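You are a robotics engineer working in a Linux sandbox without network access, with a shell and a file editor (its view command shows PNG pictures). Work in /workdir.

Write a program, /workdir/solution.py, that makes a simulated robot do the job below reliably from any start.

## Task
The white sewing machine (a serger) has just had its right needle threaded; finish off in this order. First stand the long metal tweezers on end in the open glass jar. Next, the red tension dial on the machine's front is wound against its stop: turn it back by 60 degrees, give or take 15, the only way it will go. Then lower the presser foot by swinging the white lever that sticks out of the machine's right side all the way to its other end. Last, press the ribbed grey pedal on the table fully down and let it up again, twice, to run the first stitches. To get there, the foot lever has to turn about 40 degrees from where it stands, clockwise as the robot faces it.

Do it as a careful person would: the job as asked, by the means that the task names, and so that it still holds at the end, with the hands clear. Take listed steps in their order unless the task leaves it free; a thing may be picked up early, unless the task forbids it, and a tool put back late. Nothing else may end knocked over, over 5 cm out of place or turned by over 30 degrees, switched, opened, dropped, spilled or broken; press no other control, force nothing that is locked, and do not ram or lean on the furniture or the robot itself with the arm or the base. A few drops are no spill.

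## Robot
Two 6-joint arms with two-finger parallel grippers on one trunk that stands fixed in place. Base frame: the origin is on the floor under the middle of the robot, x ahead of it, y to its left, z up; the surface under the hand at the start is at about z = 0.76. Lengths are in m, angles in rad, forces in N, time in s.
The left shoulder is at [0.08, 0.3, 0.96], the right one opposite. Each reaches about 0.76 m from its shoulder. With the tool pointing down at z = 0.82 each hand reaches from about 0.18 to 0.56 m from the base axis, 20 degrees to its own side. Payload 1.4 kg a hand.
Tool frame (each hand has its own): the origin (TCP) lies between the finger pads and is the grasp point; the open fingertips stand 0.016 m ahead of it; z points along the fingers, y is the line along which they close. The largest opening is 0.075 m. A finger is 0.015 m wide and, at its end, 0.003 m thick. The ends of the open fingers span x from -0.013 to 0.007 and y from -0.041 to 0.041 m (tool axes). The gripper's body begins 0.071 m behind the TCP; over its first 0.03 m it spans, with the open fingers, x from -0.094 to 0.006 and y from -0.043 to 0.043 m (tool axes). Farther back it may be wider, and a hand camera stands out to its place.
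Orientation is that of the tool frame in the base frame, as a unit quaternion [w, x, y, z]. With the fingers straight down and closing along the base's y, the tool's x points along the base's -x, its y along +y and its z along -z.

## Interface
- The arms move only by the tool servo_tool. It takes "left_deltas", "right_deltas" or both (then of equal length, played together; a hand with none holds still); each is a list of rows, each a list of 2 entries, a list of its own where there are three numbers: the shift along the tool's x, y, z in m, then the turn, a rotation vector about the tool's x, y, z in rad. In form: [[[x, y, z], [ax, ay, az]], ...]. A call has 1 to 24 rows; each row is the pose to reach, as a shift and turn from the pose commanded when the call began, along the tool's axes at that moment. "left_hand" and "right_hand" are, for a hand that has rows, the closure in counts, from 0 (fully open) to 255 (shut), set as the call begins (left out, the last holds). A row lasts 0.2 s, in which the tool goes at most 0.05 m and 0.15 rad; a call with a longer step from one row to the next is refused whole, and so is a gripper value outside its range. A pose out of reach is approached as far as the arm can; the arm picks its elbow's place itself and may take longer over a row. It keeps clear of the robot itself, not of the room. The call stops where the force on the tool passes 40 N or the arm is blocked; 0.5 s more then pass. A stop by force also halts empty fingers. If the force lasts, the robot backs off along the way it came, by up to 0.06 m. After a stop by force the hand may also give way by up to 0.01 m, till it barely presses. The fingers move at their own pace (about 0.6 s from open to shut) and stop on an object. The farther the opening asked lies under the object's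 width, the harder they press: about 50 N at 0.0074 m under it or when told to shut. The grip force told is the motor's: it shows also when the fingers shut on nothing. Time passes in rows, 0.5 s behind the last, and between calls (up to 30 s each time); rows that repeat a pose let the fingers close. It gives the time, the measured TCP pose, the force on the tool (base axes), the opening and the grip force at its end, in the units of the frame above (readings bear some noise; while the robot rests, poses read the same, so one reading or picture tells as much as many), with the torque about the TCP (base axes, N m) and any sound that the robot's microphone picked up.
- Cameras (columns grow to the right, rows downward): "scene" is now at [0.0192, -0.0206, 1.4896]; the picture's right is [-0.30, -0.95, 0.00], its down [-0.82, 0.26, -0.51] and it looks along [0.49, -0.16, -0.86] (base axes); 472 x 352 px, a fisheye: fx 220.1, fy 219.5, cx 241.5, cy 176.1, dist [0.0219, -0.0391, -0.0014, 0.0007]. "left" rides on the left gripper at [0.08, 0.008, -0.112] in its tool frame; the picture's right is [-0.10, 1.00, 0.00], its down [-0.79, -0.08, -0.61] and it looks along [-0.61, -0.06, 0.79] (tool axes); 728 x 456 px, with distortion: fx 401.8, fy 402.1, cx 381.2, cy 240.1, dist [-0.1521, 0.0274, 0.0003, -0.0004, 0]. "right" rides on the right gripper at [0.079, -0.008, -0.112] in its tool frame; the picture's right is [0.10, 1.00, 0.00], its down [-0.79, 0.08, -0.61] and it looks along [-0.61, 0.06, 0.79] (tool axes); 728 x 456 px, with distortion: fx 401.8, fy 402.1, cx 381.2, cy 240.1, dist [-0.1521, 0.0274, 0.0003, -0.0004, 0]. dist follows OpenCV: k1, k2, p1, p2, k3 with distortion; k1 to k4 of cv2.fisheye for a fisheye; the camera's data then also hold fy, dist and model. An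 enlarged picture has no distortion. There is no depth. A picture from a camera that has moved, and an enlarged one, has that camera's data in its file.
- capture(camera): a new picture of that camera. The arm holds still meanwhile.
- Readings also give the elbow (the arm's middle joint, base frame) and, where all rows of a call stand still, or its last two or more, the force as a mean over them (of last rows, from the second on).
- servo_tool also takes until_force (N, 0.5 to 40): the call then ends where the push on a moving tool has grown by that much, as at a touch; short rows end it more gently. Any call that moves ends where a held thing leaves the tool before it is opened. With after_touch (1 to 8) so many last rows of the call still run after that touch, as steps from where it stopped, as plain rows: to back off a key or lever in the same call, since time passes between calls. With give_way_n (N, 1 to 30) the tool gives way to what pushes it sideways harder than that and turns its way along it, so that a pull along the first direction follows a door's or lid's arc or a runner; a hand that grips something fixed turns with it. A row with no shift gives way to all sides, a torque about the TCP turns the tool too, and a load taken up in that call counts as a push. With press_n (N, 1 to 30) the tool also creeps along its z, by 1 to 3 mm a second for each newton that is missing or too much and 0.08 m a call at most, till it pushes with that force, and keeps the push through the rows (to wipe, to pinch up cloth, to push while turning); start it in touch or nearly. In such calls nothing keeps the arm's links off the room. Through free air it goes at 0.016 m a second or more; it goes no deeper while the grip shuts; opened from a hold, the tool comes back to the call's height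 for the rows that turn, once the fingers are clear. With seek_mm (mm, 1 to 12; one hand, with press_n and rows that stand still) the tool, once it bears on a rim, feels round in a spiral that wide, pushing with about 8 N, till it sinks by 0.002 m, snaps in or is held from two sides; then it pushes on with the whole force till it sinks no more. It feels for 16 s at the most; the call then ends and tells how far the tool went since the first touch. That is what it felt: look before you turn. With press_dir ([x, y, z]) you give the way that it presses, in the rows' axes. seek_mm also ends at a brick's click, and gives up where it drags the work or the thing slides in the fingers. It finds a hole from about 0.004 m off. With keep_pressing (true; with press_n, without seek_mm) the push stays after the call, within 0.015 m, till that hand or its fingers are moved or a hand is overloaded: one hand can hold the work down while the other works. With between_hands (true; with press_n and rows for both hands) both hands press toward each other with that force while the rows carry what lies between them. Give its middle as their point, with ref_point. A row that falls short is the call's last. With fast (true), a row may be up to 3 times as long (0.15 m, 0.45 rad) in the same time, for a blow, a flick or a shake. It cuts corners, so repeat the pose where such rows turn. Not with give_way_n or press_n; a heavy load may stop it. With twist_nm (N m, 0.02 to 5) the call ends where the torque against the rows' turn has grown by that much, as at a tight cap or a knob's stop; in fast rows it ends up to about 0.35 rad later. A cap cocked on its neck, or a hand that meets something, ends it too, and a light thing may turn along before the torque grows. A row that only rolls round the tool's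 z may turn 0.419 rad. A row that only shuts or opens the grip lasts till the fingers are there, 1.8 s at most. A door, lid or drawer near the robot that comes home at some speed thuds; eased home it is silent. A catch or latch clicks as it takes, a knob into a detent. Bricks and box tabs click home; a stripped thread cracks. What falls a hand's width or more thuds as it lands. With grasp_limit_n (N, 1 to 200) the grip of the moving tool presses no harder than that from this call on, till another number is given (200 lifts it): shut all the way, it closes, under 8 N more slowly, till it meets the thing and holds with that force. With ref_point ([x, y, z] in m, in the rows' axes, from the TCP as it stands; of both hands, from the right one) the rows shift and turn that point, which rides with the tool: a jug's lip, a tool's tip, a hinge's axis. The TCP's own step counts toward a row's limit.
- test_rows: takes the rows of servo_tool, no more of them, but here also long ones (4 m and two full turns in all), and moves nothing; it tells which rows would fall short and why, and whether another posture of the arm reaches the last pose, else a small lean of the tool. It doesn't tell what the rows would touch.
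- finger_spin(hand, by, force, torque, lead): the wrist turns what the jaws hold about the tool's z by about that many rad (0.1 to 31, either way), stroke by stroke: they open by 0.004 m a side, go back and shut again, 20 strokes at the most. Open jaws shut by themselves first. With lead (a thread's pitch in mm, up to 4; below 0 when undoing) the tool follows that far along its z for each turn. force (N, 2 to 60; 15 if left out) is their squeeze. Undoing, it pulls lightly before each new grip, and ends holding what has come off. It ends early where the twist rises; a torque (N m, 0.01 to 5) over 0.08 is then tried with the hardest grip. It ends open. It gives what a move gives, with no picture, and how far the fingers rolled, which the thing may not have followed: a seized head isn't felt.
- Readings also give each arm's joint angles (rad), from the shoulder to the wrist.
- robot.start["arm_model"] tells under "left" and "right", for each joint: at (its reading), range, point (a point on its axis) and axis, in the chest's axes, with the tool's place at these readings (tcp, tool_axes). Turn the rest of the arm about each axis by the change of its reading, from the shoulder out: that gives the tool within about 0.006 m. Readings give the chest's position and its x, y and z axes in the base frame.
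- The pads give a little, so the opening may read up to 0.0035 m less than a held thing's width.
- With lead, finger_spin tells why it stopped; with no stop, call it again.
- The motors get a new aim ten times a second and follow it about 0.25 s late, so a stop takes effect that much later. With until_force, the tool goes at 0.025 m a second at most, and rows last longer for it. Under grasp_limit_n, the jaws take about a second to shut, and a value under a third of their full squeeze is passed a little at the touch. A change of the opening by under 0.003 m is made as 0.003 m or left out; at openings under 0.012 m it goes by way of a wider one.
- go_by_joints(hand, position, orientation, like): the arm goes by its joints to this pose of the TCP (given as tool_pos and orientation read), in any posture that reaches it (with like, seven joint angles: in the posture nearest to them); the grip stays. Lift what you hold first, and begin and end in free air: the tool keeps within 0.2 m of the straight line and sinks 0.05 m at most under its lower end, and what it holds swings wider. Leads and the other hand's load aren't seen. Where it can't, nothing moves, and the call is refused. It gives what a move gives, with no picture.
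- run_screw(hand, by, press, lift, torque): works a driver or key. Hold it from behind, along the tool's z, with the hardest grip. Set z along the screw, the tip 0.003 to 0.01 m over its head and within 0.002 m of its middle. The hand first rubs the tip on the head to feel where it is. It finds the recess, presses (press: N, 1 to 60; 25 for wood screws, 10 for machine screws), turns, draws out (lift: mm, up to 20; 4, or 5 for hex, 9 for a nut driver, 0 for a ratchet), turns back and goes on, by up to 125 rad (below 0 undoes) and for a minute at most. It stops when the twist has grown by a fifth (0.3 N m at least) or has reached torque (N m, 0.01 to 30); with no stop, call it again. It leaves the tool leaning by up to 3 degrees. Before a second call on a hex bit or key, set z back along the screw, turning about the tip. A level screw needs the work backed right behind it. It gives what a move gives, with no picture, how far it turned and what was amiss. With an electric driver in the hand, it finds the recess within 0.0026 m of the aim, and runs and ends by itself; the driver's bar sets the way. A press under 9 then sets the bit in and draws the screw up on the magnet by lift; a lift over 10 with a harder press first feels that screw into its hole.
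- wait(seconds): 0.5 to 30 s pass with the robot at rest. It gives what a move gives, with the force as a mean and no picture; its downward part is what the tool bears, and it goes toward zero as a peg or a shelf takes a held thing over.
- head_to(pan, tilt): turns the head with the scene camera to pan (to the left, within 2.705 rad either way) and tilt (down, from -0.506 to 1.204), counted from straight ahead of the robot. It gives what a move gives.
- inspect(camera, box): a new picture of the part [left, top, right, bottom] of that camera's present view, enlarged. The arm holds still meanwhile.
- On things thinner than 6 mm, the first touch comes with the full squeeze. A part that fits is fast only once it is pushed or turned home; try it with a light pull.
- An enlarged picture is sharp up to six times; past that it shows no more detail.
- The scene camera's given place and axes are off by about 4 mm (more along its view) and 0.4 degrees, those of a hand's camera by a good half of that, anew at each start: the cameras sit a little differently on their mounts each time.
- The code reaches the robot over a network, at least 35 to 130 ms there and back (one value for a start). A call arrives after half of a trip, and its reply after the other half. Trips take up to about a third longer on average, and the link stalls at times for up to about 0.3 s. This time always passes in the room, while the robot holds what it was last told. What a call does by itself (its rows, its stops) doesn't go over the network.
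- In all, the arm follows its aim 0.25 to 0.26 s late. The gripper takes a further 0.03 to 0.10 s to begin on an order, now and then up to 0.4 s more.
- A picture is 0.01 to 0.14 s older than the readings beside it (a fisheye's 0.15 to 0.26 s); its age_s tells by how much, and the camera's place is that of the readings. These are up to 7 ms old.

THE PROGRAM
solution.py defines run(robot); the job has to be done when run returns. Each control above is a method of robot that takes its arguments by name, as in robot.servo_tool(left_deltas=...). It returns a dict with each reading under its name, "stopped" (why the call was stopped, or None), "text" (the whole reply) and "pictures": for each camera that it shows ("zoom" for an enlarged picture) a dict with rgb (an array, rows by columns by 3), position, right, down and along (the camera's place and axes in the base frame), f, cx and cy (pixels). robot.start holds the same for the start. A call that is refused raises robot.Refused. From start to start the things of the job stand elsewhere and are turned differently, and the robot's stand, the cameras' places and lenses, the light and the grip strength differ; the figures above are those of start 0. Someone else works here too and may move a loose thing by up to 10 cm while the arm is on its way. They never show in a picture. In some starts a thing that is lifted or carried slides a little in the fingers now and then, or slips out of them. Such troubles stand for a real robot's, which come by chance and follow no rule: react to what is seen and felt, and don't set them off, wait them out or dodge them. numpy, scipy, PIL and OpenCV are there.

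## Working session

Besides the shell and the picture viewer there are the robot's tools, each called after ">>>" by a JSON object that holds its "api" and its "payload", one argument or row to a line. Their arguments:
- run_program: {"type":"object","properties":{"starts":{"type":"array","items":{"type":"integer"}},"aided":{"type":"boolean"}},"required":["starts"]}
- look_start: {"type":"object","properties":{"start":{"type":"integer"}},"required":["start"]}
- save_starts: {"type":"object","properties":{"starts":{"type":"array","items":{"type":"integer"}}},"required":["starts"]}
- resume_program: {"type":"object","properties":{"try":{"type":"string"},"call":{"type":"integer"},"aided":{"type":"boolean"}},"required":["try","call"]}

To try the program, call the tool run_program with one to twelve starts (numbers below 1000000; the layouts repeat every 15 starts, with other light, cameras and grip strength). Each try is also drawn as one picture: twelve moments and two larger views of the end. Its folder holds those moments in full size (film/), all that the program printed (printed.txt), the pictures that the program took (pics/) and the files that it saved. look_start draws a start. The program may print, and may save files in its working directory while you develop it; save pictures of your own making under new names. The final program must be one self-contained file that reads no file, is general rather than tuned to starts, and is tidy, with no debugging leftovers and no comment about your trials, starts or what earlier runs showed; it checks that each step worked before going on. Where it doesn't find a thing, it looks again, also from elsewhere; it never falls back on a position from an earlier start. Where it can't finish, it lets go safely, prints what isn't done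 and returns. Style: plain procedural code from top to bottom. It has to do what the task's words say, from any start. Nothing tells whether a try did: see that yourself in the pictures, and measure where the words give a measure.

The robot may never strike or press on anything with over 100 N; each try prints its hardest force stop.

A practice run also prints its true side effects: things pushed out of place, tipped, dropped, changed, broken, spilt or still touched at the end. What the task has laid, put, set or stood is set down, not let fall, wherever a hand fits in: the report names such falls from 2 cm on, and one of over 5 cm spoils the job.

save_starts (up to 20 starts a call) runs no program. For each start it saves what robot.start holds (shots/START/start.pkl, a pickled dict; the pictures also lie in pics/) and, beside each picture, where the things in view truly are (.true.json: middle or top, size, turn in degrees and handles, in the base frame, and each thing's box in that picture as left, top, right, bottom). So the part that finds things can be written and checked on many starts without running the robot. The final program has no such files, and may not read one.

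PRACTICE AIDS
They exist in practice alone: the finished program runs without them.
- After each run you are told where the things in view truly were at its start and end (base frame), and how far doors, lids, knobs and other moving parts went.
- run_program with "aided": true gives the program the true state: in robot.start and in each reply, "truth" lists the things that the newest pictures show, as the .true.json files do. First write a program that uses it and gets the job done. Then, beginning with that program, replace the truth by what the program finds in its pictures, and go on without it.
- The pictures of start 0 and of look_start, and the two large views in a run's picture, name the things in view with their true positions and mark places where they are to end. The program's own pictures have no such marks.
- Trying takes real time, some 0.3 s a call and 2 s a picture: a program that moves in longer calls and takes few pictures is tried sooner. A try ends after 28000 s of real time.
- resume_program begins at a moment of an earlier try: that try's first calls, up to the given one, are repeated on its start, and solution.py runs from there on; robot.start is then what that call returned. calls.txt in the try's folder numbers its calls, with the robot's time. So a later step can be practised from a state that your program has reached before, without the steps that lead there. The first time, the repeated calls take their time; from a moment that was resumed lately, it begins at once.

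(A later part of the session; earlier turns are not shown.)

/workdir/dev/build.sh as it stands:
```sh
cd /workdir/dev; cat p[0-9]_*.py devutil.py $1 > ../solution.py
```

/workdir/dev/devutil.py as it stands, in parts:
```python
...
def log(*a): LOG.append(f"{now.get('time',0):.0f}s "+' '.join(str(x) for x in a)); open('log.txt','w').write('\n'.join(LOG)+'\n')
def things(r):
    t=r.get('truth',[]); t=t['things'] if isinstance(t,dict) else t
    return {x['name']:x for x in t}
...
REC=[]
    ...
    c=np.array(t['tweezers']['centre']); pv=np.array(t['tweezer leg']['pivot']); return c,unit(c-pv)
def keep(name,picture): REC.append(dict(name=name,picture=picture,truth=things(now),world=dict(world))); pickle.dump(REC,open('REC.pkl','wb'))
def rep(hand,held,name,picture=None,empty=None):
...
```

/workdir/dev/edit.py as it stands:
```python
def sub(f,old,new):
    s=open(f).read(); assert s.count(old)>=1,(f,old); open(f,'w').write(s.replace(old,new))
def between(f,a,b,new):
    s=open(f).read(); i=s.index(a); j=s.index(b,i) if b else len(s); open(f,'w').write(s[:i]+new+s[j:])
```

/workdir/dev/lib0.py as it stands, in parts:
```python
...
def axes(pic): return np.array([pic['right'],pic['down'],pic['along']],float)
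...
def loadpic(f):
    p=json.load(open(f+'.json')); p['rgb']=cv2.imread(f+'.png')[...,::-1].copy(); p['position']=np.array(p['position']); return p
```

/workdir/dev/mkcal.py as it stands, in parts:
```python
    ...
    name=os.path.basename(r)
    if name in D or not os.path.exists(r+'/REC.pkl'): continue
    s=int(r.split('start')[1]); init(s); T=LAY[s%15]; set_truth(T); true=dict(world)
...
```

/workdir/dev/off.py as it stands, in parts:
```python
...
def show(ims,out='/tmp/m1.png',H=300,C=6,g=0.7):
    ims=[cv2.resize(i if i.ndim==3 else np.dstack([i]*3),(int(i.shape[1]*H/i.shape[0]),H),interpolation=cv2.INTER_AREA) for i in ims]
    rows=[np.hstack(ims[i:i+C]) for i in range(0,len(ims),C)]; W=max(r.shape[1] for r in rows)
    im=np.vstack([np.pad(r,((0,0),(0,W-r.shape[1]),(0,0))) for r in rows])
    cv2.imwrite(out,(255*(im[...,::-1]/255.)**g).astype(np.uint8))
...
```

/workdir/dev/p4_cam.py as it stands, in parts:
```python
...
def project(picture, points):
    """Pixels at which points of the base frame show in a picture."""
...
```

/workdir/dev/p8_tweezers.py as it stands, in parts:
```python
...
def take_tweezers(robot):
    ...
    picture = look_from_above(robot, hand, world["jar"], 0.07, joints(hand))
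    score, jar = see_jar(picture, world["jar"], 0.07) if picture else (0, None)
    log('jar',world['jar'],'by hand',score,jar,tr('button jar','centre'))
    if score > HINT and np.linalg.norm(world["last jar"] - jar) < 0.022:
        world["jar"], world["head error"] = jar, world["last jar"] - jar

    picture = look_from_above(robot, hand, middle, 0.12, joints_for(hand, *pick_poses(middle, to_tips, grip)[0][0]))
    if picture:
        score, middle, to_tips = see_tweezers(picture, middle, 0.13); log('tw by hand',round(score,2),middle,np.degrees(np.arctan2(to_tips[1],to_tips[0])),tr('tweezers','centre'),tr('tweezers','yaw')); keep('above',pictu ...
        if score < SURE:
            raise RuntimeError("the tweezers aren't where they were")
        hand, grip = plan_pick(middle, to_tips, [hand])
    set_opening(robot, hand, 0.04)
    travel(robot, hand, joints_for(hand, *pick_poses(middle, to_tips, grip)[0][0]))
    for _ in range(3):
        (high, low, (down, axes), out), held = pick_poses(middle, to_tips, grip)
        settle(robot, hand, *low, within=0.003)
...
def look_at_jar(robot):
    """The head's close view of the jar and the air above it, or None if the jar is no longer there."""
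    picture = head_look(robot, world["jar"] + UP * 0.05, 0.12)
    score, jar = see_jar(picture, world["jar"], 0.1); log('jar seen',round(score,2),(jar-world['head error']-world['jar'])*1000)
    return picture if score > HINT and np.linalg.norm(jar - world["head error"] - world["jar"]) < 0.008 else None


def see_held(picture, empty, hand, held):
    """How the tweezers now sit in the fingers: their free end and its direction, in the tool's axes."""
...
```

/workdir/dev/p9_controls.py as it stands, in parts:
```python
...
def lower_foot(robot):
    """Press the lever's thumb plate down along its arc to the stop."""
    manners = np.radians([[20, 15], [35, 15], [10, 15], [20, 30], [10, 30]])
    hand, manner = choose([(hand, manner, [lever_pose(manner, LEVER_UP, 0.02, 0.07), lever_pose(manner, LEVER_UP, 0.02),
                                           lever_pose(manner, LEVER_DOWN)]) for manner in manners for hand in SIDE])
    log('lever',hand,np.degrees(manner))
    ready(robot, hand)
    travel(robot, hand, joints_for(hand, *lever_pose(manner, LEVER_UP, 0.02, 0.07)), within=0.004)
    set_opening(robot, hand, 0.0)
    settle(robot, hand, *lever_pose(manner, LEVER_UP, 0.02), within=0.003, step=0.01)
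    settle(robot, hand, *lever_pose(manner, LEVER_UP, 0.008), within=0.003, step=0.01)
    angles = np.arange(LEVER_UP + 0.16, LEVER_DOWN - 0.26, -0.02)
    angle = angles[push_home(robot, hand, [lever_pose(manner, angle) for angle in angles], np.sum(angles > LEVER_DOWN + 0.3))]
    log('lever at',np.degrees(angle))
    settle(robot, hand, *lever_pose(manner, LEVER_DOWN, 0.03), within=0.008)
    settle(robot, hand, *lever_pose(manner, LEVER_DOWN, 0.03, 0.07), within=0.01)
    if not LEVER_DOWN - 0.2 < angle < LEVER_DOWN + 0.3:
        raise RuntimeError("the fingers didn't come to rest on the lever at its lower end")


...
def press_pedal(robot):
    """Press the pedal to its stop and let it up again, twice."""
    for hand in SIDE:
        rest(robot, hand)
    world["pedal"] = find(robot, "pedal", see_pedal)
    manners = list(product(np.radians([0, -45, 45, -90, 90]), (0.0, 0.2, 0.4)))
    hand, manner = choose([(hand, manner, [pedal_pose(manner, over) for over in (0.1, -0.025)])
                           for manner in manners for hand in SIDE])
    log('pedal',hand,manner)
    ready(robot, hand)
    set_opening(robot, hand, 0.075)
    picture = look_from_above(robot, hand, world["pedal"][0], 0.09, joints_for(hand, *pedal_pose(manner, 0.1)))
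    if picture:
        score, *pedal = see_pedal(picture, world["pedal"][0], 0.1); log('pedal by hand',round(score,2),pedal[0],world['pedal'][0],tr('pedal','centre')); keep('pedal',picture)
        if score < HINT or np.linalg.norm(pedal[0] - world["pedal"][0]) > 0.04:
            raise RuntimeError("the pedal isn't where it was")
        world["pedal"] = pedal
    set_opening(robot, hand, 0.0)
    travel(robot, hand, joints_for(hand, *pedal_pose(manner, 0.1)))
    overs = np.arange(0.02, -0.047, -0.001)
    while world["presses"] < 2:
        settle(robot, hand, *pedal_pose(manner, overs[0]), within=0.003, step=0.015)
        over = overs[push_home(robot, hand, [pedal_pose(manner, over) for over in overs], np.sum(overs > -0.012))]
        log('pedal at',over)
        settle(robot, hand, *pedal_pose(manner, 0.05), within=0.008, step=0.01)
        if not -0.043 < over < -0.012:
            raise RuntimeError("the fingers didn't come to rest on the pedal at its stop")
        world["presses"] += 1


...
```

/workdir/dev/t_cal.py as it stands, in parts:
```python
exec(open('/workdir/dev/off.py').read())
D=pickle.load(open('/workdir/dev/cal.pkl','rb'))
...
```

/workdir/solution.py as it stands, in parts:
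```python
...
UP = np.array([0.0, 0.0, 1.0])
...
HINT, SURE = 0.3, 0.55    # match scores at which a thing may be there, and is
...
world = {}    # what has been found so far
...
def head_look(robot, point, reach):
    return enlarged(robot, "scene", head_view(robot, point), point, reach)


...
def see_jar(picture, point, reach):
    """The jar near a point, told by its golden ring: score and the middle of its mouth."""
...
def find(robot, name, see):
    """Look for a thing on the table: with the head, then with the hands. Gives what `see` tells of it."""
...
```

```bash
cd /workdir/dev; grep -n 'HOME' p1_head.py p7_find.py | cut -c1-120; sed -n '1,12p;52,200p' p8_tweezers.py | cut -c1-170
```

```text
p1_head.py:25:HOME = np.array([0.0, 0.46, 1.62, 1.06, np.pi / 2, 0.0])     # the posture in which the TCP's reading is t
p7_find.py:50:    home = arm_places(hand, HOME, NO_ERROR)[4]
p7_find.py:59:                     shift / 0.005, (arm_places(hand, HOME, error)[4] - home) / 0.002]


# ---------------------------------------------------------------- the tweezers

def find_jar(robot):
    world.pop("empty jar", None)
    world["jar"] = find(robot, "jar", see_jar)[0] - world["head error"]


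def take_tweezers(robot):
    """Find and pick up the tweezers. Gives the hand, and their free end and its direction in its axes."""
    find_jar(robot)


def look_at_jar(robot):
    """The head's close view of the jar and the air above it, or None if the jar is no longer there."""
    picture = head_look(robot, world["jar"] + UP * 0.05, 0.12)
    score, jar = see_jar(picture, world["jar"], 0.1); log('jar seen',round(score,2),(jar-world['head error']-world['jar'])*1000)
    return picture if score > HINT and np.linalg.norm(jar - world["head error"] - world["jar"]) < 0.008 else None


def see_held(picture, empty, hand, held):
    """How the tweezers now sit in the fingers: their free end and its direction, in the tool's axes."""
    tip, along = held
    tcp, axes = pose(hand)
    tcp = tcp + world["head error"]
    gripped = tip - along * (TWEEZERS_LENGTH - GRIP_FROM_END)
    plane = axes @ np.column_stack([along, unit(UP - along * along[2])])
    score, start, way = see_strip(picture, empty, tcp + axes @ gripped, plane, (0.035, 0.11), 0.015,
                                  np.radians(np.arange(-46, 100, 2)))
    if score < SURE:
        raise RuntimeError("the tweezers aren't in the fingers")
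    along = axes.T @ way
    aside = axes.T @ (start - tcp) - gripped
    log('held',round(score,2),aside*1000,along)
    return gripped + aside - along * (aside @ along) + along * (TWEEZERS_LENGTH - GRIP_FROM_END), along


def aim_at_jar(robot, hand, as_taken):
    """Bring the held tweezers' free end into the jar's mouth. Gives the hand's pose for the jar's floor."""
    held = as_taken
    for _ in range(8):
        manner = plan_place(hand, held)[1]; log('place',manner)
        if manner is None:
            raise RuntimeError("the jar is out of reach")
        beside, over = place_poses(held, *manner)[:2]
        load = [[*(held[0] - held[1] * back), 0.008] for back in (0, 0.03, 0.06, 0.09)]
        travel(robot, hand, joints_for(hand, *beside), load)
        empty = look_at_jar(robot)
        if empty:
            world["empty jar"] = empty
            settle(robot, hand, *over, within=0.003, step=0.015)
        picture = empty and look_at_jar(robot)
        if not picture:
            find_jar(robot)
            continue
        rep(hand,held,'over',picture,empty)
        planned, held = held, see_held(picture, empty, hand, as_taken)
        if np.linalg.norm(held[0] - planned[0]) > 0.012:
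            continue
        _, over, mouth, floor = place_poses(held, *manner)
        settle(robot, hand, *over, within=0.003, step=0.01)
        settle(robot, hand, *mouth, within=0.003, step=0.01)
        picture = look_at_jar(robot); rep(hand,held,'mouth',picture,empty)
        if picture and np.linalg.norm(see_held(picture, empty, hand, as_taken)[0] - held[0]) < 0.018:
            return floor
        settle(robot, hand, *over, within=0.005, step=0.01)
    raise RuntimeError("the tweezers can't be brought into the jar's mouth")


def put_in_jar(robot, hand, held):
    """Lower the held tweezers into the jar until they stand on its floor, and let go."""
    tcp, axes = aim_at_jar(robot, hand, held)
    way = unit(tcp - pose(hand)[0])
    course = [(tcp + way * depth, axes) for depth in np.arange(-0.025, 0.02, 0.001)]
    settle(robot, hand, *course[0], within=0.004, step=0.008)
    reached = push_home(robot, hand, course, 8, lead=5)
    log('floor at',reached-25); rep(hand,held,'floor')
    set_opening(robot, hand, 0.03); log(extra(now))
    del world["taken"]
    withdraw(robot, hand)


def seen_in_jar(robot):
    """Whether the jar's mouth shows a strip that it didn't show while it was empty."""
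    picture = "empty jar" in world and look_at_jar(robot)
    if picture: keep('end',picture)
    return bool(picture) and see_strip(picture, world["empty jar"], world["jar"] + world["head error"], np.eye(3),
                                       (-0.014, 0.014), 0.018, np.radians(np.arange(0, 180, 6)))[0] > SURE


def stand_tweezers(robot):
    if not seen_in_jar(robot):
        put_in_jar(robot, *take_tweezers(robot))
        if not seen_in_jar(robot):
            raise RuntimeError("the tweezers aren't seen in the jar")
    world["jar filled"] = True
```

```bash
cd /workdir/dev; cat > /tmp/ed.py <<'E'
import sys; sys.path.insert(0,'/workdir/dev')
from edit import *
f='p8_tweezers.py'
between(f,'def find_jar','def take_tweezers','''def look_at_jar(robot):
    """The head's close view of the jar and the air above it, or None if the jar is no longer there."""
    picture = head_look(robot, world["last jar"] + UP * 0.05, 0.12)
    score, jar = see_jar(picture, world["last jar"], 0.1); log('jar seen',round(score,2),(jar-world['last jar'])*1000)
    return picture if score > HINT and np.linalg.norm(jar - world["last jar"]) < 0.008 else None


def find_jar(robot):
    world["jar"] = find(robot, "jar", see_jar)[0] - world["head error"]
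    world["empty jar"] = None if "taken" in world else look_at_jar(robot)


''')
s=open(f).read(); i=s.rindex('def look_at_jar'); j=s.index('def see_held'); open(f,'w').write(s[:i]+s[j:])
sub(f,'''def see_held(picture, empty, hand, held):
    """How the tweezers now sit in the fingers: their free end and its direction, in the tool's axes."""''','''def see_held(picture, empty, hand, held, least_score):
    """How the tweezers now sit in the fingers: their free end and its direction in the tool's axes, or None."""''')
sub(f,'''    if score < SURE:
        raise RuntimeError("the tweezers aren't in the fingers")
''','''    if score < least_score:
        return None
''')
sub(f,'''            world["empty jar"] = empty
''','''            world["empty jar"] = world["empty jar"] or empty
''')
sub(f,'''see_held(picture, empty, hand, as_taken)
        if np''','''see_held(picture, empty, hand, as_taken, SURE)
        if not held:
            world["blind headings"].append(manner[0])
            raise RuntimeError("the tweezers aren't seen in the fingers")
        if np''')
sub(f,'''        if picture and np.linalg.norm(see_held(picture, empty, hand, as_taken)[0] - held[0]) < 0.018:
''','''        in_mouth = picture and see_held(picture, empty, hand, as_taken, HINT)
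        if in_mouth and np.linalg.norm(in_mouth[0] - held[0]) < 0.018:
''')
sub(f,'''picture = "empty jar" in world and look_at_jar(robot)''','''picture = world.get("empty jar") and look_at_jar(robot)''')
sub(f,'''world["empty jar"], world["jar"] + world["head error"], np.eye(3),''','''world["empty jar"], world["last jar"], np.eye(3),''')
sub('devutil.py','''def keep(name,picture): REC.append(dict(name=name,picture=picture,truth=things(now),world=dict(world)))''','''def keep(name,picture): REC.append(dict(name=name,picture=picture,truth=things(now),world=dict(world),arms=dict(arms)))''')
E
python3 /tmp/ed.py; cd ..; sh dev/build.sh e0.py; python3 -c "import ast;ast.parse(open('/workdir/solution.py').read())"; python3 -m pyflakes solution.py 2>&1 | head
```

```text
python3.13: No module named pyflakes
```

>>> {"api": "run_program", "payload": {
  "starts": [25,22,26,27,29,34,35,39],
  "aided": true
}}

```text
start 25: the program ran to its end; ended at 380 s after 305 calls; force stops 0; side effects: none; picture: runs/016_start25/film.png
truly, at the start (base frame, m): tweezers middle [0.255, -0.492, 0.764], turned -123.0 degrees; button jar middle [0.416, -0.25, 0.809], turned -31.0 degrees; foot lever middle [0.498, -0.721, 0.951], turned to 36.0 degrees (shut -8.0, open 36.0); pedal middle [0.277, -0.631, 0.797], turned to -0.0 degrees (shut 0.0, open 12.0); foot control middle [0.278, -0.631, 0.769], turned -135.0 degrees; serger plug middle [0.141, -0.757, 0.801], turned -135.0 degrees; tweezer leg middle [0.254, -0.483, 0.764], turned to -0.0 degrees (shut 0.0, open 5.0); front cover middle [0.45, -0.564, 0.786], turned to 90.0 degrees (shut 0.0, open 90.0); serger cord middle [0.378, -0.816, 0.792]; thread cone middle [0.306, -0.912, 0.84], turned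 -65.0 degrees; cherry board top [0.311, -0.86, 0.782], turned -135.0 degrees; thread cone middle [0.398, -0.946, 0.84], turned -135.0 degrees; serger middle [0.596, -0.67, 1.005], turned -135.0 degrees
truly, at the end (base frame, m): button jar middle [0.416, -0.25, 0.809], turned -31.0 degrees; foot lever middle [0.489, -0.731, 0.928], turned to -8.0 degrees (shut -8.0, open 36.0); pedal middle [0.277, -0.631, 0.797], turned to -0.0 degrees (shut 0.0, open 12.0)
truly, parts that move: foot lever turns from -8 (shut) to 36 (open) degrees: 36 at the start, -8 to 36 on the way, -8 at the end; pedal turns from 0 (shut) to 12 (open) degrees: -0 at the start, -0 to 12 on the way, -0 at the end; tweezer leg turns from 0 (shut) to 5 (open) degrees: -0 at the start, -0 to 4.6 on the way, -0 at the end; front cover turns from 0 (shut) to 90 (open) degrees: 90 at the start, 90 to 90 on the way, 90 at the end; red tension dial turns from -60 (shut) to 60 (open) degrees: -60 at the start, -60 to -0.9 on the way, -0.9 at the end; green tension dial turns from -60 (shut) to 60 (open) degrees: -0 at the start, -0 to -0 on the way, -0 at the end; yellow tension dial turns from -60 (shut) to 60 (open) degrees: -0 at the start, -0 to -0 on the way, -0 at the end; blue tension dial turns from -60 (shut) to 60 (open) degrees: -0 at the start, -0 to -0 on the way, -0 at the end

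start 22: the program ran to its end; ended at 349 s after 290 calls; force stops 0; side effects: none; picture: runs/016_start22/film.png
truly, at the start (base frame, m): tweezers middle [0.269, -0.26, 0.764], turned 133.0 degrees; button jar middle [0.245, -0.032, 0.809], turned 2.0 degrees; foot lever middle [0.662, -0.208, 0.951], turned to 36.0 degrees (shut -8.0, open 36.0); pedal middle [0.442, -0.3, 0.797], turned to -0.0 degrees (shut 0.0, open 12.0); foot control middle [0.442, -0.3, 0.769], turned -90.0 degrees; woven swatch middle [0.44, 0.319, 0.761], its own corners [[0.374, 0.359, 0.761], [0.38, 0.274, 0.761], [0.505, 0.28, 0.761], [0.499, 0.364, 0.761]], 100% lying open; tweezer leg middle [0.278, -0.262, 0.764], turned to -0.0 degrees (shut 0.0, open 5.0); woven swatch middle [0.445, 0.434, 0.761], its own corners [[0.386, 0.483, 0.761], [0.379, 0.399, 0.761], [0.503, 0.385, 0.761], [0.51, 0.469, 0.761]], 100% lying open; serger plug middle [0.435, -0.485, 0.801], turned -90.0 degrees; pin dish middle [0.595, 0.272, 0.771], turned -90.0 degrees; front cover middle [0.517, -0.13, 0.786], turned to 90.0 degrees (shut 0.0, open 90.0); lint brush middle [0.571, 0.419, 0.765], turned -85.0 degrees; needle pack middle [0.635, 0.35, 0.763], turned -96.0 degrees; serger cord middle [0.644, -0.36, 0.792]; looper air button middle [0.614, -0.135, 0.86], slid to -0.0 (shut 0.0, open 0.002); jersey swatch middle [0.44, 0.544, 0.76], its own corners [[0.375, 0.585, 0.76], [0.379, 0.5, 0.76], [0.504, 0.504, 0.76], [0.5, 0.588, 0.76]], 100% lying open
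truly, at the end (base frame, m): button jar middle [0.245, -0.032, 0.809], turned 2.0 degrees; foot lever middle [0.663, -0.221, 0.928], turned to -8.0 degrees (shut -8.0, open 36.0); pedal middle [0.442, -0.3, 0.797], turned to -0.0 degrees (shut 0.0, open 12.0)
truly, parts that move: foot lever turns from -8 (shut) to 36 (open) degrees: 36 at the start, -8 to 36 on the way, -8 at the end; pedal turns from 0 (shut) to 12 (open) degrees: -0 at the start, -0 to 12 on the way, -0 at the end; tweezer leg turns from 0 (shut) to 5 (open) degrees: -0 at the start, -0 to 4.6 on the way, -0 at the end; front cover turns from 0 (shut) to 90 (open) degrees: 90 at the start, 90 to 90 on the way, 90 at the end; looper air button slides from 0 (shut) to 2 (open) mm: -0 at the start, -0 to -0 on the way, -0 at the end; threading lever turns from 0 (shut) to 80 (open) degrees: -0 at the start, -0 to -0 on the way, -0 at the end; looper fine-tuning knob turns from -90 (shut) to 50 (open) degrees: -0 at the start, -0 to -0 on the way, -0 at the end; red tension dial turns from -60 (shut) to 60 (open) degrees: -60 at the start, -60 to -1.9 on the way, -1.9 at the end

start 26: the program ran to its end; ended at 349 s after 284 calls; force stops 0; side effects: none; picture: runs/016_start26/film.png
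truly, at the start (base frame, m): tweezers middle [0.419, -0.196, 0.764], turned 29.0 degrees; button jar middle [0.425, -0.034, 0.809], turned -81.0 degrees; foot lever middle [0.762, -0.258, 0.951], turned to 36.0 degrees (shut -8.0, open 36.0); pedal middle [0.542, -0.35, 0.797], turned to -0.0 degrees (shut 0.0, open 12.0); tweezer leg middle [0.415, -0.205, 0.764], turned to -0.0 degrees (shut 0.0, open 5.0); foot control middle [0.542, -0.35, 0.769], turned -90.0 degrees; woven swatch middle [0.54, 0.269, 0.761], its own corners [[0.474, 0.309, 0.761], [0.48, 0.224, 0.761], [0.605, 0.23, 0.761], [0.599, 0.314, 0.761]], 100% lying open; woven swatch middle [0.545, 0.384, 0.761], its own corners [[0.486, 0.433, 0.761], [0.479, 0.349, 0.761], [0.603, 0.335, 0.761], [0.61, 0.419, 0.761]], 100% lying open; front cover middle [0.617, -0.18, 0.786], turned to 90.0 degrees (shut 0.0, open 90.0); jersey swatch middle [0.54, 0.494, 0.76], its own corners [[0.475, 0.535, 0.76], [0.479, 0.45, 0.76], [0.604, 0.454, 0.76], [0.6, 0.538, 0.76]], 100% lying open; serger plug middle [0.535, -0.535, 0.801], turned -90.0 degrees; pin dish middle [0.695, 0.222, 0.771], turned -90.0 degrees; fabric offcut middle [0.545, 0.572, 0.761], its own corners [[0.497, 0.582, 0.761], [0.501, 0.558, 0.761], [0.593, 0.563, 0.761], [0.588, 0.588, 0.761]], 100% lying open; threading lever middle [0.696, -0.15, 0.823], turned to -0.0 degrees (shut 0.0, open 80.0); needle pack middle [0.735, 0.3, 0.763], turned -96.0 degrees; fabric offcut middle [0.544, 0.611, 0.761], its own corners [[0.5, 0.633, 0.761], [0.498, 0.609, 0.761], [0.588, 0.591, 0.761], [0.59, 0.615, 0.761]], 100% lying open
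truly, at the end (base frame, m): button jar middle [0.425, -0.034, 0.809], turned -81.0 degrees; foot lever middle [0.762, -0.271, 0.928], turned to -8.0 degrees (shut -8.0, open 36.0); pedal middle [0.542, -0.35, 0.797], turned to -0.0 degrees (shut 0.0, open 12.0)
truly, parts that move: foot lever turns from -8 (shut) to 36 (open) degrees: 36 at the start, -8 to 36 on the way, -8 at the end; pedal turns from 0 (shut) to 12 (open) degrees: -0 at the start, -0 to 12 on the way, -0 at the end; tweezer leg turns from 0 (shut) to 5 (open) degrees: -0 at the start, -0 to 4.6 on the way, -0 at the end; front cover turns from 0 (shut) to 90 (open) degrees: 90 at the start, 90 to 90 on the way, 90 at the end; threading lever turns from 0 (shut) to 80 (open) degrees: -0 at the start, -0 to -0 on the way, -0 at the end; looper fine-tuning knob turns from -90 (shut) to 50 (open) degrees: -0 at the start, -0 to -0 on the way, 0 at the end; feed dog slides from -3 (shut) to 3 (open) mm: 0 at the start, 0 to 0 on the way, 0 at the end; needle bar slides from 0 (shut) to 25 (open) mm: 0 at the start, 0 to 0 on the way, 0 at the end

start 27: the program ran to its end; ended at 404 s after 315 calls; force stops 0; side effects: none; picture: runs/016_start27/film.png
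truly, at the start (base frame, m): button jar middle [0.349, -0.081, 0.809], turned -129.0 degrees; foot lever middle [0.712, -0.258, 0.951], turned to 36.0 degrees (shut -8.0, open 36.0); pedal middle [0.492, -0.35, 0.797], turned to -0.0 degrees (shut 0.0, open 12.0); woven swatch middle [0.49, 0.269, 0.761], its own corners [[0.424, 0.309, 0.761], [0.43, 0.224, 0.761], [0.555, 0.23, 0.761], [0.549, 0.314, 0.761]], 100% lying open; foot control middle [0.492, -0.35, 0.769], turned -90.0 degrees; woven swatch middle [0.495, 0.384, 0.761], its own corners [[0.436, 0.433, 0.761], [0.429, 0.349, 0.761], [0.553, 0.335, 0.761], [0.56, 0.419, 0.761]], 100% lying open; front cover middle [0.567, -0.18, 0.786], turned to 90.0 degrees (shut 0.0, open 90.0); jersey swatch middle [0.49, 0.494, 0.76], its own corners [[0.425, 0.535, 0.76], [0.429, 0.45, 0.76], [0.554, 0.454, 0.76], [0.55, 0.538, 0.76]], 100% lying open; lint brush middle [0.621, 0.369, 0.765], turned -85.0 degrees; serger plug middle [0.485, -0.535, 0.801], turned -90.0 degrees; pin dish middle [0.645, 0.222, 0.771], turned -90.0 degrees; threading lever middle [0.646, -0.15, 0.823], turned to -0.0 degrees (shut 0.0, open 80.0); tailors chalk middle [0.603, 0.485, 0.763], turned -90.0 degrees; needle pack middle [0.685, 0.3, 0.763], turned -96.0 degrees; fabric offcut middle [0.495, 0.572, 0.761], its own corners [[0.447, 0.582, 0.761], [0.451, 0.558, 0.761], [0.543, 0.563, 0.761], [0.538, 0.588, 0.761]], 100% lying open; needle pack middle [0.689, 0.355, 0.763], turned -89.0 degrees
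truly, at the end (base frame, m): button jar middle [0.349, -0.081, 0.809], turned -129.0 degrees; red tension dial middle [0.641, -0.122, 1.026], turned to -0.5 degrees (shut -60.0, open 60.0); foot lever middle [0.712, -0.271, 0.928], turned to -8.0 degrees (shut -8.0, open 36.0); pedal middle [0.492, -0.35, 0.797], turned to -0.0 degrees (shut 0.0, open 12.0)
truly, parts that move: foot lever turns from -8 (shut) to 36 (open) degrees: 36 at the start, -8 to 36 on the way, -8 at the end; pedal turns from 0 (shut) to 12 (open) degrees: -0 at the start, -0 to 12 on the way, -0 at the end; front cover turns from 0 (shut) to 90 (open) degrees: 90 at the start, 90 to 90 on the way, 90 at the end; threading lever turns from 0 (shut) to 80 (open) degrees: -0 at the start, -0 to -0 on the way, -0 at the end; looper fine-tuning knob turns from -90 (shut) to 50 (open) degrees: -0 at the start, -0 to -0 on the way, -0 at the end; feed dog slides from -3 (shut) to 3 (open) mm: 0 at the start, 0 to 0 on the way, 0 at the end; needle bar slides from 0 (shut) to 25 (open) mm: 0 at the start, 0 to 0 on the way, 0 at the end; presser foot slides from -1 (shut) to 5 (open) mm: 5 at the start, 4.9 to 5 on the way, 4.9 at the end

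start 29: the program ran to its end; ended at 353 s after 284 calls; force stops 0; side effects: none; picture: runs/016_start29/film.png
truly, at the start (base frame, m): tweezers middle [0.421, -0.192, 0.764], turned 69.0 degrees; button jar middle [0.282, -0.102, 0.809], turned -73.0 degrees; foot lever middle [0.762, -0.208, 0.951], turned to 36.0 degrees (shut -8.0, open 36.0); pedal middle [0.542, -0.3, 0.797], turned to -0.0 degrees (shut 0.0, open 12.0); tweezer leg middle [0.424, -0.201, 0.764], turned to -0.0 degrees (shut 0.0, open 5.0); foot control middle [0.542, -0.3, 0.769], turned -90.0 degrees; woven swatch middle [0.54, 0.319, 0.761], its own corners [[0.474, 0.359, 0.761], [0.48, 0.274, 0.761], [0.605, 0.28, 0.761], [0.599, 0.364, 0.761]], 100% lying open; woven swatch middle [0.545, 0.434, 0.761], its own corners [[0.486, 0.483, 0.761], [0.479, 0.399, 0.761], [0.603, 0.385, 0.761], [0.61, 0.469, 0.761]], 100% lying open; serger plug middle [0.535, -0.485, 0.801], turned -90.0 degrees; front cover middle [0.617, -0.13, 0.786], turned to 90.0 degrees (shut 0.0, open 90.0); jersey swatch middle [0.54, 0.544, 0.76], its own corners [[0.475, 0.585, 0.76], [0.479, 0.5, 0.76], [0.604, 0.504, 0.76], [0.6, 0.588, 0.76]], 100% lying open; lint brush middle [0.671, 0.419, 0.765], turned -85.0 degrees; pin dish middle [0.695, 0.272, 0.771], turned -90.0 degrees; looper air button middle [0.714, -0.135, 0.86], slid to -0.0 (shut 0.0, open 0.002); needle pack middle [0.735, 0.35, 0.763], turned -96.0 degrees; serger cord middle [0.744, -0.36, 0.792]
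truly, at the end (base frame, m): button jar middle [0.282, -0.102, 0.809], turned -73.0 degrees; foot lever middle [0.762, -0.221, 0.928], turned to -8.0 degrees (shut -8.0, open 36.0); pedal middle [0.542, -0.3, 0.797], turned to -0.0 degrees (shut 0.0, open 12.0)
truly, parts that move: foot lever turns from -8 (shut) to 36 (open) degrees: 36 at the start, -8 to 36 on the way, -8 at the end; pedal turns from 0 (shut) to 12 (open) degrees: -0 at the start, -0 to 12 on the way, -0 at the end; tweezer leg turns from 0 (shut) to 5 (open) degrees: -0 at the start, -0 to 4.6 on the way, -0 at the end; front cover turns from 0 (shut) to 90 (open) degrees: 90 at the start, 90 to 90 on the way, 90 at the end; looper air button slides from 0 (shut) to 2 (open) mm: -0 at the start, -0 to -0 on the way, -0 at the end; threading lever turns from 0 (shut) to 80 (open) degrees: -0 at the start, -0 to -0 on the way, -0 at the end; stitch length dial turns from -60 (shut) to 60 (open) degrees: 0 at the start, 0 to 0 on the way, 0 at the end; looper fine-tuning knob turns from -90 (shut) to 50 (open) degrees: -0 at the start, -0 to -0 on the way, -0 at the end

start 34: the program ran to its end; ended at 457 s after 319 calls; force stops 0; side effects: none; picture: runs/016_start34/film.png
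truly, at the start (base frame, m): button jar middle [0.267, -0.251, 0.809], turned -171.0 degrees; foot lever middle [0.357, -0.651, 0.951], turned to 36.0 degrees (shut -8.0, open 36.0); pedal middle [0.136, -0.56, 0.797], turned to -0.0 degrees (shut 0.0, open 12.0); feed dog middle [0.484, -0.463, 0.869], slid to 0.0 (shut -0.003, open 0.003); needle bar middle [0.483, -0.466, 0.927], slid to 0.0 (shut 0.0, open 0.025); presser foot middle [0.497, -0.477, 0.892], slid to 0.005 (shut -0.001, open 0.005); front cover middle [0.309, -0.493, 0.786], turned to 90.0 degrees (shut 0.0, open 90.0); white thread tail middle [0.543, -0.486, 0.872]; serger middle [0.455, -0.599, 1.005], turned -135.0 degrees; woven swatch middle [0.572, -0.121, 0.761], its own corners [[0.554, -0.046, 0.761], [0.498, -0.11, 0.761], [0.59, -0.194, 0.761], [0.645, -0.13, 0.761]], 100% lying open; pin dish middle [0.648, -0.264, 0.771], turned -135.0 degrees; pin cushion middle [0.658, -0.423, 0.783], turned -135.0 degrees; needle pack middle [0.732, -0.237, 0.763], turned -141.0 degrees; woven swatch middle [0.656, -0.043, 0.761], its own corners [[0.65, 0.034, 0.761], [0.585, -0.021, 0.761], [0.663, -0.119, 0.761], [0.728, -0.064, 0.761]], 100% lying open; laminated threading chart middle [0.726, -0.502, 0.896], turned -135.0 degrees; foot control middle [0.136, -0.56, 0.769], turned -135.0 degrees
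truly, at the end (base frame, m): button jar middle [0.267, -0.251, 0.809], turned -171.0 degrees; foot lever middle [0.348, -0.66, 0.928], turned to -8.0 degrees (shut -8.0, open 36.0); pedal middle [0.136, -0.56, 0.797], turned to -0.0 degrees (shut 0.0, open 12.0)
truly, parts that move: foot lever turns from -8 (shut) to 36 (open) degrees: 36 at the start, -8 to 36 on the way, -8 at the end; pedal turns from 0 (shut) to 12 (open) degrees: -0 at the start, -0 to 12 on the way, -0 at the end; feed dog slides from -3 (shut) to 3 (open) mm: 0 at the start, 0 to 0 on the way, 0 at the end; needle bar slides from 0 (shut) to 25 (open) mm: 0 at the start, 0 to 0 on the way, 0 at the end; presser foot slides from -1 (shut) to 5 (open) mm: 5 at the start, 4.6 to 5 on the way, 4.6 at the end; front cover turns from 0 (shut) to 90 (open) degrees: 90 at the start, 90 to 90 on the way, 90 at the end; red tension dial turns from -60 (shut) to 60 (open) degrees: -60 at the start, -60 to -1.1 on the way, -1.1 at the end; blue tension dial turns from -60 (shut) to 60 (open) degrees: -0 at the start, -0 to -0 on the way, -0 at the end

start 35: the program ran to its end; ended at 370 s after 294 calls; force stops 0; side effects: none; picture: runs/016_start35/film.png
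truly, at the start (base frame, m): tweezers middle [0.224, -0.035, 0.764], turned 115.0 degrees; button jar middle [0.315, 0.172, 0.809], turned -115.0 degrees; foot lever middle [0.58, 0.357, 0.951], turned to 36.0 degrees (shut -8.0, open 36.0); pedal middle [0.489, 0.136, 0.797], turned to -0.0 degrees (shut 0.0, open 12.0); front cover middle [0.422, 0.309, 0.786], turned to 90.0 degrees (shut 0.0, open 90.0); feed dog middle [0.392, 0.484, 0.869], slid to 0.0 (shut -0.003, open 0.003); needle bar middle [0.395, 0.483, 0.927], slid to 0.0 (shut 0.0, open 0.025); presser foot middle [0.406, 0.497, 0.892], slid to 0.005 (shut -0.001, open 0.005); tweezer leg middle [0.233, -0.039, 0.764], turned to -0.0 degrees (shut 0.0, open 5.0); serger middle [0.529, 0.455, 1.005], turned -45.0 degrees; foot control middle [0.49, 0.136, 0.769], turned -45.0 degrees; foot control cord middle [0.64, 0.304, 0.788]; pin dish middle [0.193, 0.648, 0.771], turned -45.0 degrees; serger cord middle [0.675, 0.236, 0.792]; woven swatch middle [0.05, 0.572, 0.761], its own corners [[-0.025, 0.554, 0.761], [0.039, 0.498, 0.761], [0.124, 0.59, 0.761], [0.06, 0.645, 0.761]], 100% lying open; serger plug middle [0.615, 0.0, 0.801], turned -45.0 degrees
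truly, at the end (base frame, m): tweezers middle [0.317, 0.176, 0.831], turned -75.0 degrees; button jar middle [0.315, 0.172, 0.809], turned -115.0 degrees; foot lever middle [0.589, 0.348, 0.928], turned to -8.0 degrees (shut -8.0, open 36.0); pedal middle [0.489, 0.136, 0.797], turned to -0.0 degrees (shut 0.0, open 12.0)
truly, parts that move: foot lever turns from -8 (shut) to 36 (open) degrees: 36 at the start, -8 to 36 on the way, -8 at the end; pedal turns from 0 (shut) to 12 (open) degrees: -0 at the start, -0 to 12 on the way, -0 at the end; front cover turns from 0 (shut) to 90 (open) degrees: 90 at the start, 90 to 90 on the way, 90 at the end; feed dog slides from -3 (shut) to 3 (open) mm: 0 at the start, 0 to 0 on the way, 0 at the end; needle bar slides from 0 (shut) to 25 (open) mm: 0 at the start, 0 to 0 on the way, 0 at the end; presser foot slides from -1 (shut) to 5 (open) mm: 5 at the start, 4.9 to 5 on the way, 4.9 at the end; tweezer leg turns from 0 (shut) to 5 (open) degrees: -0 at the start, -0 to 4.6 on the way, -0 at the end; red tension dial turns from -60 (shut) to 60 (open) degrees: -60 at the start, -60 to -0.7 on the way, -0.7 at the end

start 39: the program ran to its end; ended at 342 s after 265 calls; force stops 0; side effects: none; picture: runs/016_start39/film.png
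truly, at the start (base frame, m): tweezers middle [0.302, -0.257, 0.764], turned -126.0 degrees; button jar middle [0.353, -0.055, 0.809], turned -30.0 degrees; foot lever middle [0.662, -0.158, 0.951], turned to 36.0 degrees (shut -8.0, open 36.0); pedal middle [0.442, -0.25, 0.797], turned to -0.0 degrees (shut 0.0, open 12.0); foot control middle [0.442, -0.25, 0.769], turned -90.0 degrees; woven swatch middle [0.44, 0.369, 0.761], its own corners [[0.374, 0.409, 0.761], [0.38, 0.324, 0.761], [0.505, 0.33, 0.761], [0.499, 0.414, 0.761]], 100% lying open; serger plug middle [0.435, -0.435, 0.801], turned -90.0 degrees; tweezer leg middle [0.302, -0.247, 0.764], turned to -0.0 degrees (shut 0.0, open 5.0); woven swatch middle [0.445, 0.484, 0.761], its own corners [[0.386, 0.533, 0.761], [0.379, 0.449, 0.761], [0.503, 0.435, 0.761], [0.51, 0.519, 0.761]], 100% lying open; pin dish middle [0.595, 0.322, 0.771], turned -90.0 degrees; serger cord middle [0.644, -0.31, 0.792]; front cover middle [0.517, -0.08, 0.786], turned to 90.0 degrees (shut 0.0, open 90.0); lint brush middle [0.571, 0.469, 0.765], turned -85.0 degrees; needle pack middle [0.635, 0.4, 0.763], turned -96.0 degrees; foot control cord middle [0.667, -0.238, 0.788]; glass-head pin middle [0.685, 0.238, 0.798], turned -103.0 degrees
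truly, at the end (base frame, m): button jar middle [0.353, -0.055, 0.809], turned -30.0 degrees; foot lever middle [0.662, -0.171, 0.928], turned to -8.0 degrees (shut -8.0, open 36.0); pedal middle [0.442, -0.25, 0.797], turned to -0.0 degrees (shut 0.0, open 12.0)
truly, parts that move: foot lever turns from -8 (shut) to 36 (open) degrees: 36 at the start, -8 to 36 on the way, -8 at the end; pedal turns from 0 (shut) to 12 (open) degrees: -0 at the start, -0 to 12 on the way, -0 at the end; tweezer leg turns from 0 (shut) to 5 (open) degrees: -0 at the start, -0 to 4.6 on the way, -0 at the end; front cover turns from 0 (shut) to 90 (open) degrees: 90 at the start, 90 to 90 on the way, 90 at the end; looper air button slides from 0 (shut) to 2 (open) mm: -0 at the start, -0 to -0 on the way, -0 at the end; threading lever turns from 0 (shut) to 80 (open) degrees: -0 at the start, -0 to -0 on the way, -0 at the end; looper fine-tuning knob turns from -90 (shut) to 50 (open) degrees: -0 at the start, -0 to -0 on the way, 0 at the end; red tension dial turns from -60 (shut) to 60 (open) degrees: -60 at the start, -60 to -0.3 on the way, -0.3 at the end
```

```bash
cd /workdir; cat > dev/chk.py <<'E'
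exec(open('/workdir/dev/off.py').read())
import re,os
ims=[]
for r in sorted(glob.glob(f'/workdir/runs/{sys.argv[1]}_start*')):
    L=open(r+'/log.txt').read().split('\n'); g=lambda k,i=0:[l.split(k)[1].split()[i] for l in L if k in l and len(l.split(k)[1].split())>i]
    f=lambda v,m=1,n=2:[round(float(x.strip('[],'))*m,n) for x in v if x.strip('[],')]
    mouth=[re.sub(r'\s+',' ',l.split('tip-jar')[1]) for l in L if ' mouth ' in l and 'tip-jar' in l]
    print(r.split('/')[-1],'tw',f(g('tw by hand')),'low',f(g('tw low')),'strip',f(g(' strip ')),'floor',g('floor at'),'dial',f(g(' read '),1,0),'lever',f(g('lever at'),1,0),'pedal',f(g('pedal at'),1000,0),mouth,[l[:90] for l in L if 'TROUBLE' in l])
    R=pickle.load(open(r+'/REC.pkl','rb'))
    if len(sys.argv)>2: print('   ',[(e['name'],e['truth']['presser foot']['now']) for e in R if 'presser foot' in e.get('truth',{})])
    E=[e for e in R if e['name']=='end']
    if E:
        p=E[-1]['picture']; c=project(p,E[-1]['world']['last jar']).astype(int); h=130
        im=np.pad(p['rgb'],((h,h),(h,h),(0,0)))[c[1]:c[1]+2*h,c[0]:c[0]+2*h].copy(); cv2.putText(im,r.split('start')[1],(5,20),0,0.7,(255,255,255),2); ims.append(im)
show(ims,H=220,C=6)
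E
python3 dev/chk.py 016 x
```

```text
016_start22 tw [0.82] low [0.91] strip [0.99, 0.99, 0.96] floor ['0'] dial [-60.0, -28.0, 0.0] lever [-8.0] pedal [-33.0, -29.0] [' [-1. -4.4603 21.8227]'] []
    []
016_start25 tw [0.94] low [0.84] strip [1.0, 0.99, 1.0] floor ['3'] dial [-28.0, -28.0, 0.0] lever [-3.0] pedal [-22.0, -23.0] [' [-1.5659 0.5302 28.9784]'] []
    []
016_start26 tw [0.85] low [0.89] strip [0.74, 0.99, 1.0] floor ['1'] dial [-30.0, 0.0] lever [-6.0] pedal [-28.0, -26.0] [' [ 4.0769 -1.6923 24.7692]'] []
    [('above', 0.005)]
016_start27 tw [0.9] low [0.93, 0.92] strip [0.89, 0.95, 0.99] floor ['5'] dial [-30.0, 0.0] lever [-4.0] pedal [-21.0, -22.0] [' [ 5.0823 1.6841 26.5494]'] []
    []
016_start29 tw [0.85] low [0.62] strip [0.99, 0.96, 0.89] floor ['-1'] dial [-30.0, 0.0] lever [-4.0] pedal [-23.0, -23.0] [' [-1.3146 -0.5728 25.9344]'] []
    [('above', 0.005)]
016_start34 tw [0.73] low [0.91] strip [0.98, 0.99, 0.99, 1.0] floor ['3'] dial [-29.0, 0.0] lever [0.0] pedal [-24.0, -24.0] [' [-0.6668 -3.0306 28.7566]'] []
    []
016_start35 tw [0.64] low [0.65] strip [0.91, 0.99, 1.0] floor ['3'] dial [-30.0, 0.0] lever [-9.0] pedal [-26.0, -26.0] [' [-2. -4.9295 29.501 ]'] []
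    []
016_start39 tw [0.94] low [0.91] strip [0.98, 0.98, 0.88] floor ['1'] dial [-30.0, 0.0] lever [-4.0] pedal [-25.0, -24.0] [' [-4.5922 1.7128 30.6985]'] []
    []
```

View /tmp/m1.png

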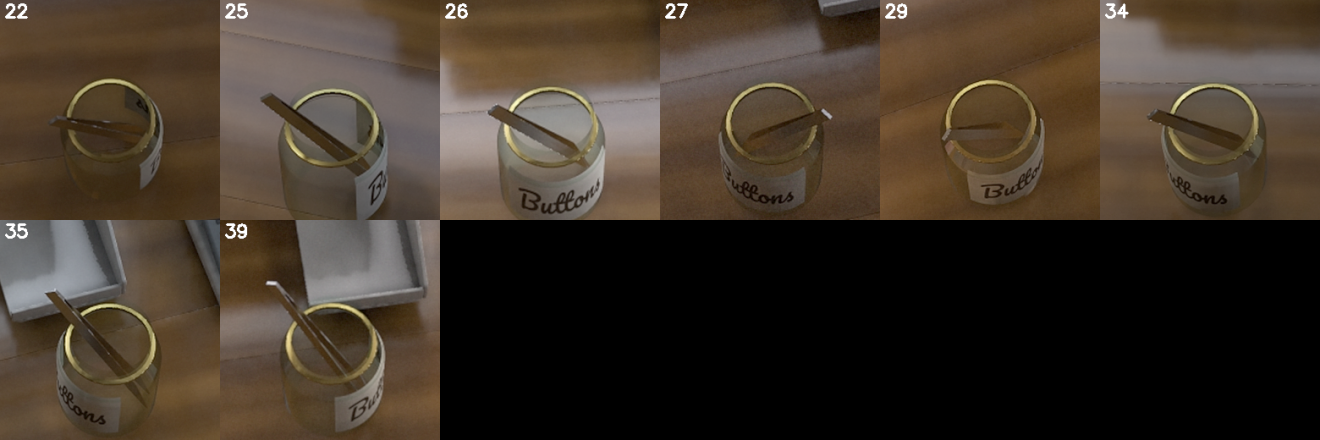

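```bash
cd /workdir; for s in 22 25; do grep -A16 ' dial right' runs/016_start$s/log.txt | cut -c1-170 | grep -v push; echo; done; grep -v ' push ' runs/016_start34/log.txt | sed -n '/ down /,/floor at/p' | cut -c1-190; grep -A12 'lever right' runs/016_start34/log.txt | cut -c1-110; grep -A14 'pedal by' runs/016_start22/log.txt | cut -c1-110
```

```text
193s dial right -1 -59.5 -60.0
210s at dial [-0.0039 -0.0006  0.01  ] [-25.4  -2.6   7.2]
211s grip 0.0 [-0.0026 -0.0045 -0.0035] [-23.   -3.    7.7]
218s read -60.49999999999999 -59.8
224s at dial [-0.0046 -0.0013 -0.0001] [-3.9 -2.7  0.6]
225s grip 0.016 [-0.0042  0.0003  0.0019] [-4.3 -2.   1.6]
227s turned 33.231552117587746 [ 0.4892  0.3559 32.1975] 0.016 [-0.5  2.3  0.2] [-0.07, 0.28, -0.02] []
232s read -27.5 -28.6
241s at dial [-0.0045  0.     -0.0001] [-3.1 -2.1  1.1]
242s grip 0.016 [-0.0044  0.0007  0.0006] [-3.7 -2.7  1.3]
244s turned 27.999999999999996 [ 0.3456  0.642  26.5902] 0.016 [-3.  -2.   0.3] [-0.1, 0.52, 0.15] []
250s read 0.0 -2.3
251s lever right [35. 15.]

223s dial right 1 -59.5 -60.0
233s at dial [-0.0047 -0.0006 -0.0012] [-4.   2.7  0.7]
235s grip 0.0161 [-0.0043  0.0003  0.0011] [-4.3  3.5  1.1]
237s turned 33.231552117587746 [ 0.6092  0.062  32.1268] 0.0161 [-2.4  2.   1.9] [-0.15, 0.11, -0.16] []
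244s read -27.5 -28.6
260s at dial [-0.0046 -0.0001  0.0082] [-20.9  12.2   7.7]
261s grip 0.0 [-0.006  -0.0025 -0.0056] [-22.6  12.7   6.5]
267s read -27.5 -27.8
271s at dial [-0.0051  0.0001  0.0003] [-3.9  1.8  1.2]
273s grip 0.0161 [-0.0047  0.0002  0.0015] [-4.   2.9  1. ]
274s turned 27.999999999999996 [ 0.6057  0.1229 27.1416] 0.0161 [-5.3  4.6  3.5] [0.12, 0.39, -0.11] ['heard: click']
280s read 0.0 -1.4
281s lever right [35. 15.]

259s down [0.     0.0002 0.0062] [0.  2.5 3.9]
261s shut [0.0004 0.0008 0.0061] 0.002
265s lifted 0.002 tip err tool [3.4962 2.2717 8.6435] dir [ 0.9977 -0.003  -0.0676] tip-jar [-212.9395 -183.9642   68.    ]
265s place (np.float64(1.0471975511965976), np.float64(0.3490658503988659), 0.07)
273s jar seen 0.81 [0. 0. 0.]
278s jar seen 0.85 [-0.8  0.   0. ]
278s over 0.002 tip err tool [2.9121 1.6541 6.8243] dir [ 0.9991  0.0058 -0.0412] tip-jar [ 5.4724 11.4032 79.5292]
278s strip 0.98
278s held 0.98 [-11.2424   0.       9.9302] [ 0.999  -0.     -0.0451]
278s place (np.float64(1.0471975511965976), np.float64(0.3490658503988659), 0.07)
283s jar seen 0.8 [0. 0. 0.]
288s jar seen 0.85 [-0.8  0.   0. ]
288s over 0.002 tip err tool [ 2.6713  1.1909 -8.2202] dir [ 0.9989 -0.002  -0.0468] tip-jar [-1.7255 -0.9804 83.4314]
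288s strip 0.99
288s held 0.99 [-5.2616 -0.      9.4507] [ 0.999   0.     -0.0451]
293s jar seen 0.81 [0. 0. 0.]
293s mouth 0.002 tip err tool [ 3.0721 -0.6777 -9.0079] dir [ 0.9985 -0.0055 -0.0552] tip-jar [-0.6668 -3.0306 28.7566]
293s strip 0.99
293s held 0.99 [-11.3223   0.       8.9334] [ 0.999   0.     -0.0451]
308s floor at 3
358s lever right [35. 15.]
376s push 7 [-2.2691 -0.2717  2.5959] [ 0.2 -0.1  1.9] [0.7 2.7 1.8] ['heard: click']
377s push 16 [-1.2526  1.5327 -0.2295] [-0.1  0.1 -0.3] [0.  3.6 2. ] []
378s push 24 [-0.925   1.3551 -0.8049] [0.  0.2 1.5] [-1.3  2.5  3. ] []
379s push 29 [-0.0556  0.0208 -0.273 ] [-0.8  0.9  4.1] [-1.2  4.8  3.2] []
380s push 36 [-0.2697 -0.8256  0.3948] [-0.6  0.2  2.4] [-0.6  0.7  4.7] []
382s push 38 [ 0.0858 -1.5485  0.9333] [-0.8  0.4  6.9] [0.8 1.3 5.2] []
383s push 39 [-0.4129 -2.5969  1.0105] [-1.4  0.3  7.6] [1.  2.6 7. ] []
384s push 39 [-0.5355 -2.9836  0.594 ] [-1.3  0.4  8.8] [1.1 2.8 8. ] []
386s lever at 0.47661670188892175
400s find pedal 0.96 [ 0.1342 -0.5531  0.803 ]
400s pedal right (np.float64(0.0), 0.2)
408s pedal by hand 0.92 [ 0.1339 -0.5638  0.803 ] [ 0.1342 -0.5531  0.803 ] [0.136, -0.56, 0.797]
297s pedal by hand 0.94 [ 0.4355 -0.299   0.803 ] [ 0.4387 -0.297   0.803 ] [0.442, -0.3, 0.797]
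303s push 9 [-0.0887 -0.1997 -0.0976] [ 0.   0.1 -0.1] [-0.3  0.5  1.7] []
304s push 19 [-0.3193 -0.9357  0.0702] [0. 0. 0.] [-0.3 -0.1  1.7] []
305s push 22 [ 0.4887 -0.1485  0.3786] [-0.  -0.2 -0.1] [0.1 0.3 5.3] []
306s push 25 [ 0.9813 -0.1314 -0.4132] [-0.  -0.6 -0.1] [-3.1  0.   8.5] []
307s push 28 [ 1.6099  0.6595 -0.2984] [-0.  -0.8 -0.2] [-2.6 -0.6  8.9] []
308s push 33 [ 2.3425 -0.0936 -0.4692] [-0.  -0.5 -0.1] [-4.1 -0.8 12.4] []
310s push 37 [ 3.4977 -0.2283  0.0253] [ 0.1 -0.9  0.1] [ 1.6  0.5 13.9] ['heard: click']
311s push 41 [ 3.4968  0.1188 -0.421 ] [-0.  -0.7  0.1] [-4.   0.7 16.1] []
312s push 45 [ 3.8131 -0.2845  0.1858] [ 0.1 -0.8  0. ] [ 0.3 -0.5 19.3] []
313s push 45 [ 3.7639 -0.7334 -0.3945] [ 0.  -0.8  0.1] [-2.8  0.2 22.6] []
314s push 47 [ 3.4669 -0.7299  0.4989] [ 0.  -1.   0.1] [-6.2 -0.6 25.8] []
315s push 49 [ 2.4102  0.8346 -0.4478] [-0.  -0.6 -0.1] [-4.3 -0.1 29.4] []
317s push 53 [0.8728 0.0607 0.492 ] [-0.  -0.2  0. ] [-5.8 -0.9 31.9] []
319s pedal at -0.03300000000000004
```

```bash
cd /workdir; cat > /tmp/a.py <<'E'
exec(open('/workdir/dev/off.py').read())
import os
ims=[]
for r,t in (('016_start22',193),('016_start25',244)):
    calls=[l.split() for l in open(f'/workdir/runs/{r}/calls.txt') if l.strip() and l[0].isdigit()]
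    n=min((abs(float(c[1])-t),int(c[0])) for c in calls if c[3]=='capture')[1]
    fs=[f for f in glob.glob(f'/workdir/runs/{r}/pics/*_right.png') if abs(int(os.path.basename(f)[:3])-n)<=1]
    ims.append(loadpic(fs[0][:-4])['rgb'])
o=pickle.load(open('/workdir/dev/cal.pkl','rb'))['015_start32']['obs']
for k in (0,1,2,3): ims.append(loadpic(f"/workdir/runs/015_start32/pics/{o[k]['n']:03d}_zoom")['rgb'])
show(ims,H=380,C=2)
E
python3 /tmp/a.py
```

```text
Traceback (most recent call last):
  File "/tmp/a.py", line 8, in <module>
    ims.append(loadpic(fs[0][:-4])['rgb'])
                       ~~^^^
IndexError: list index out of range
```

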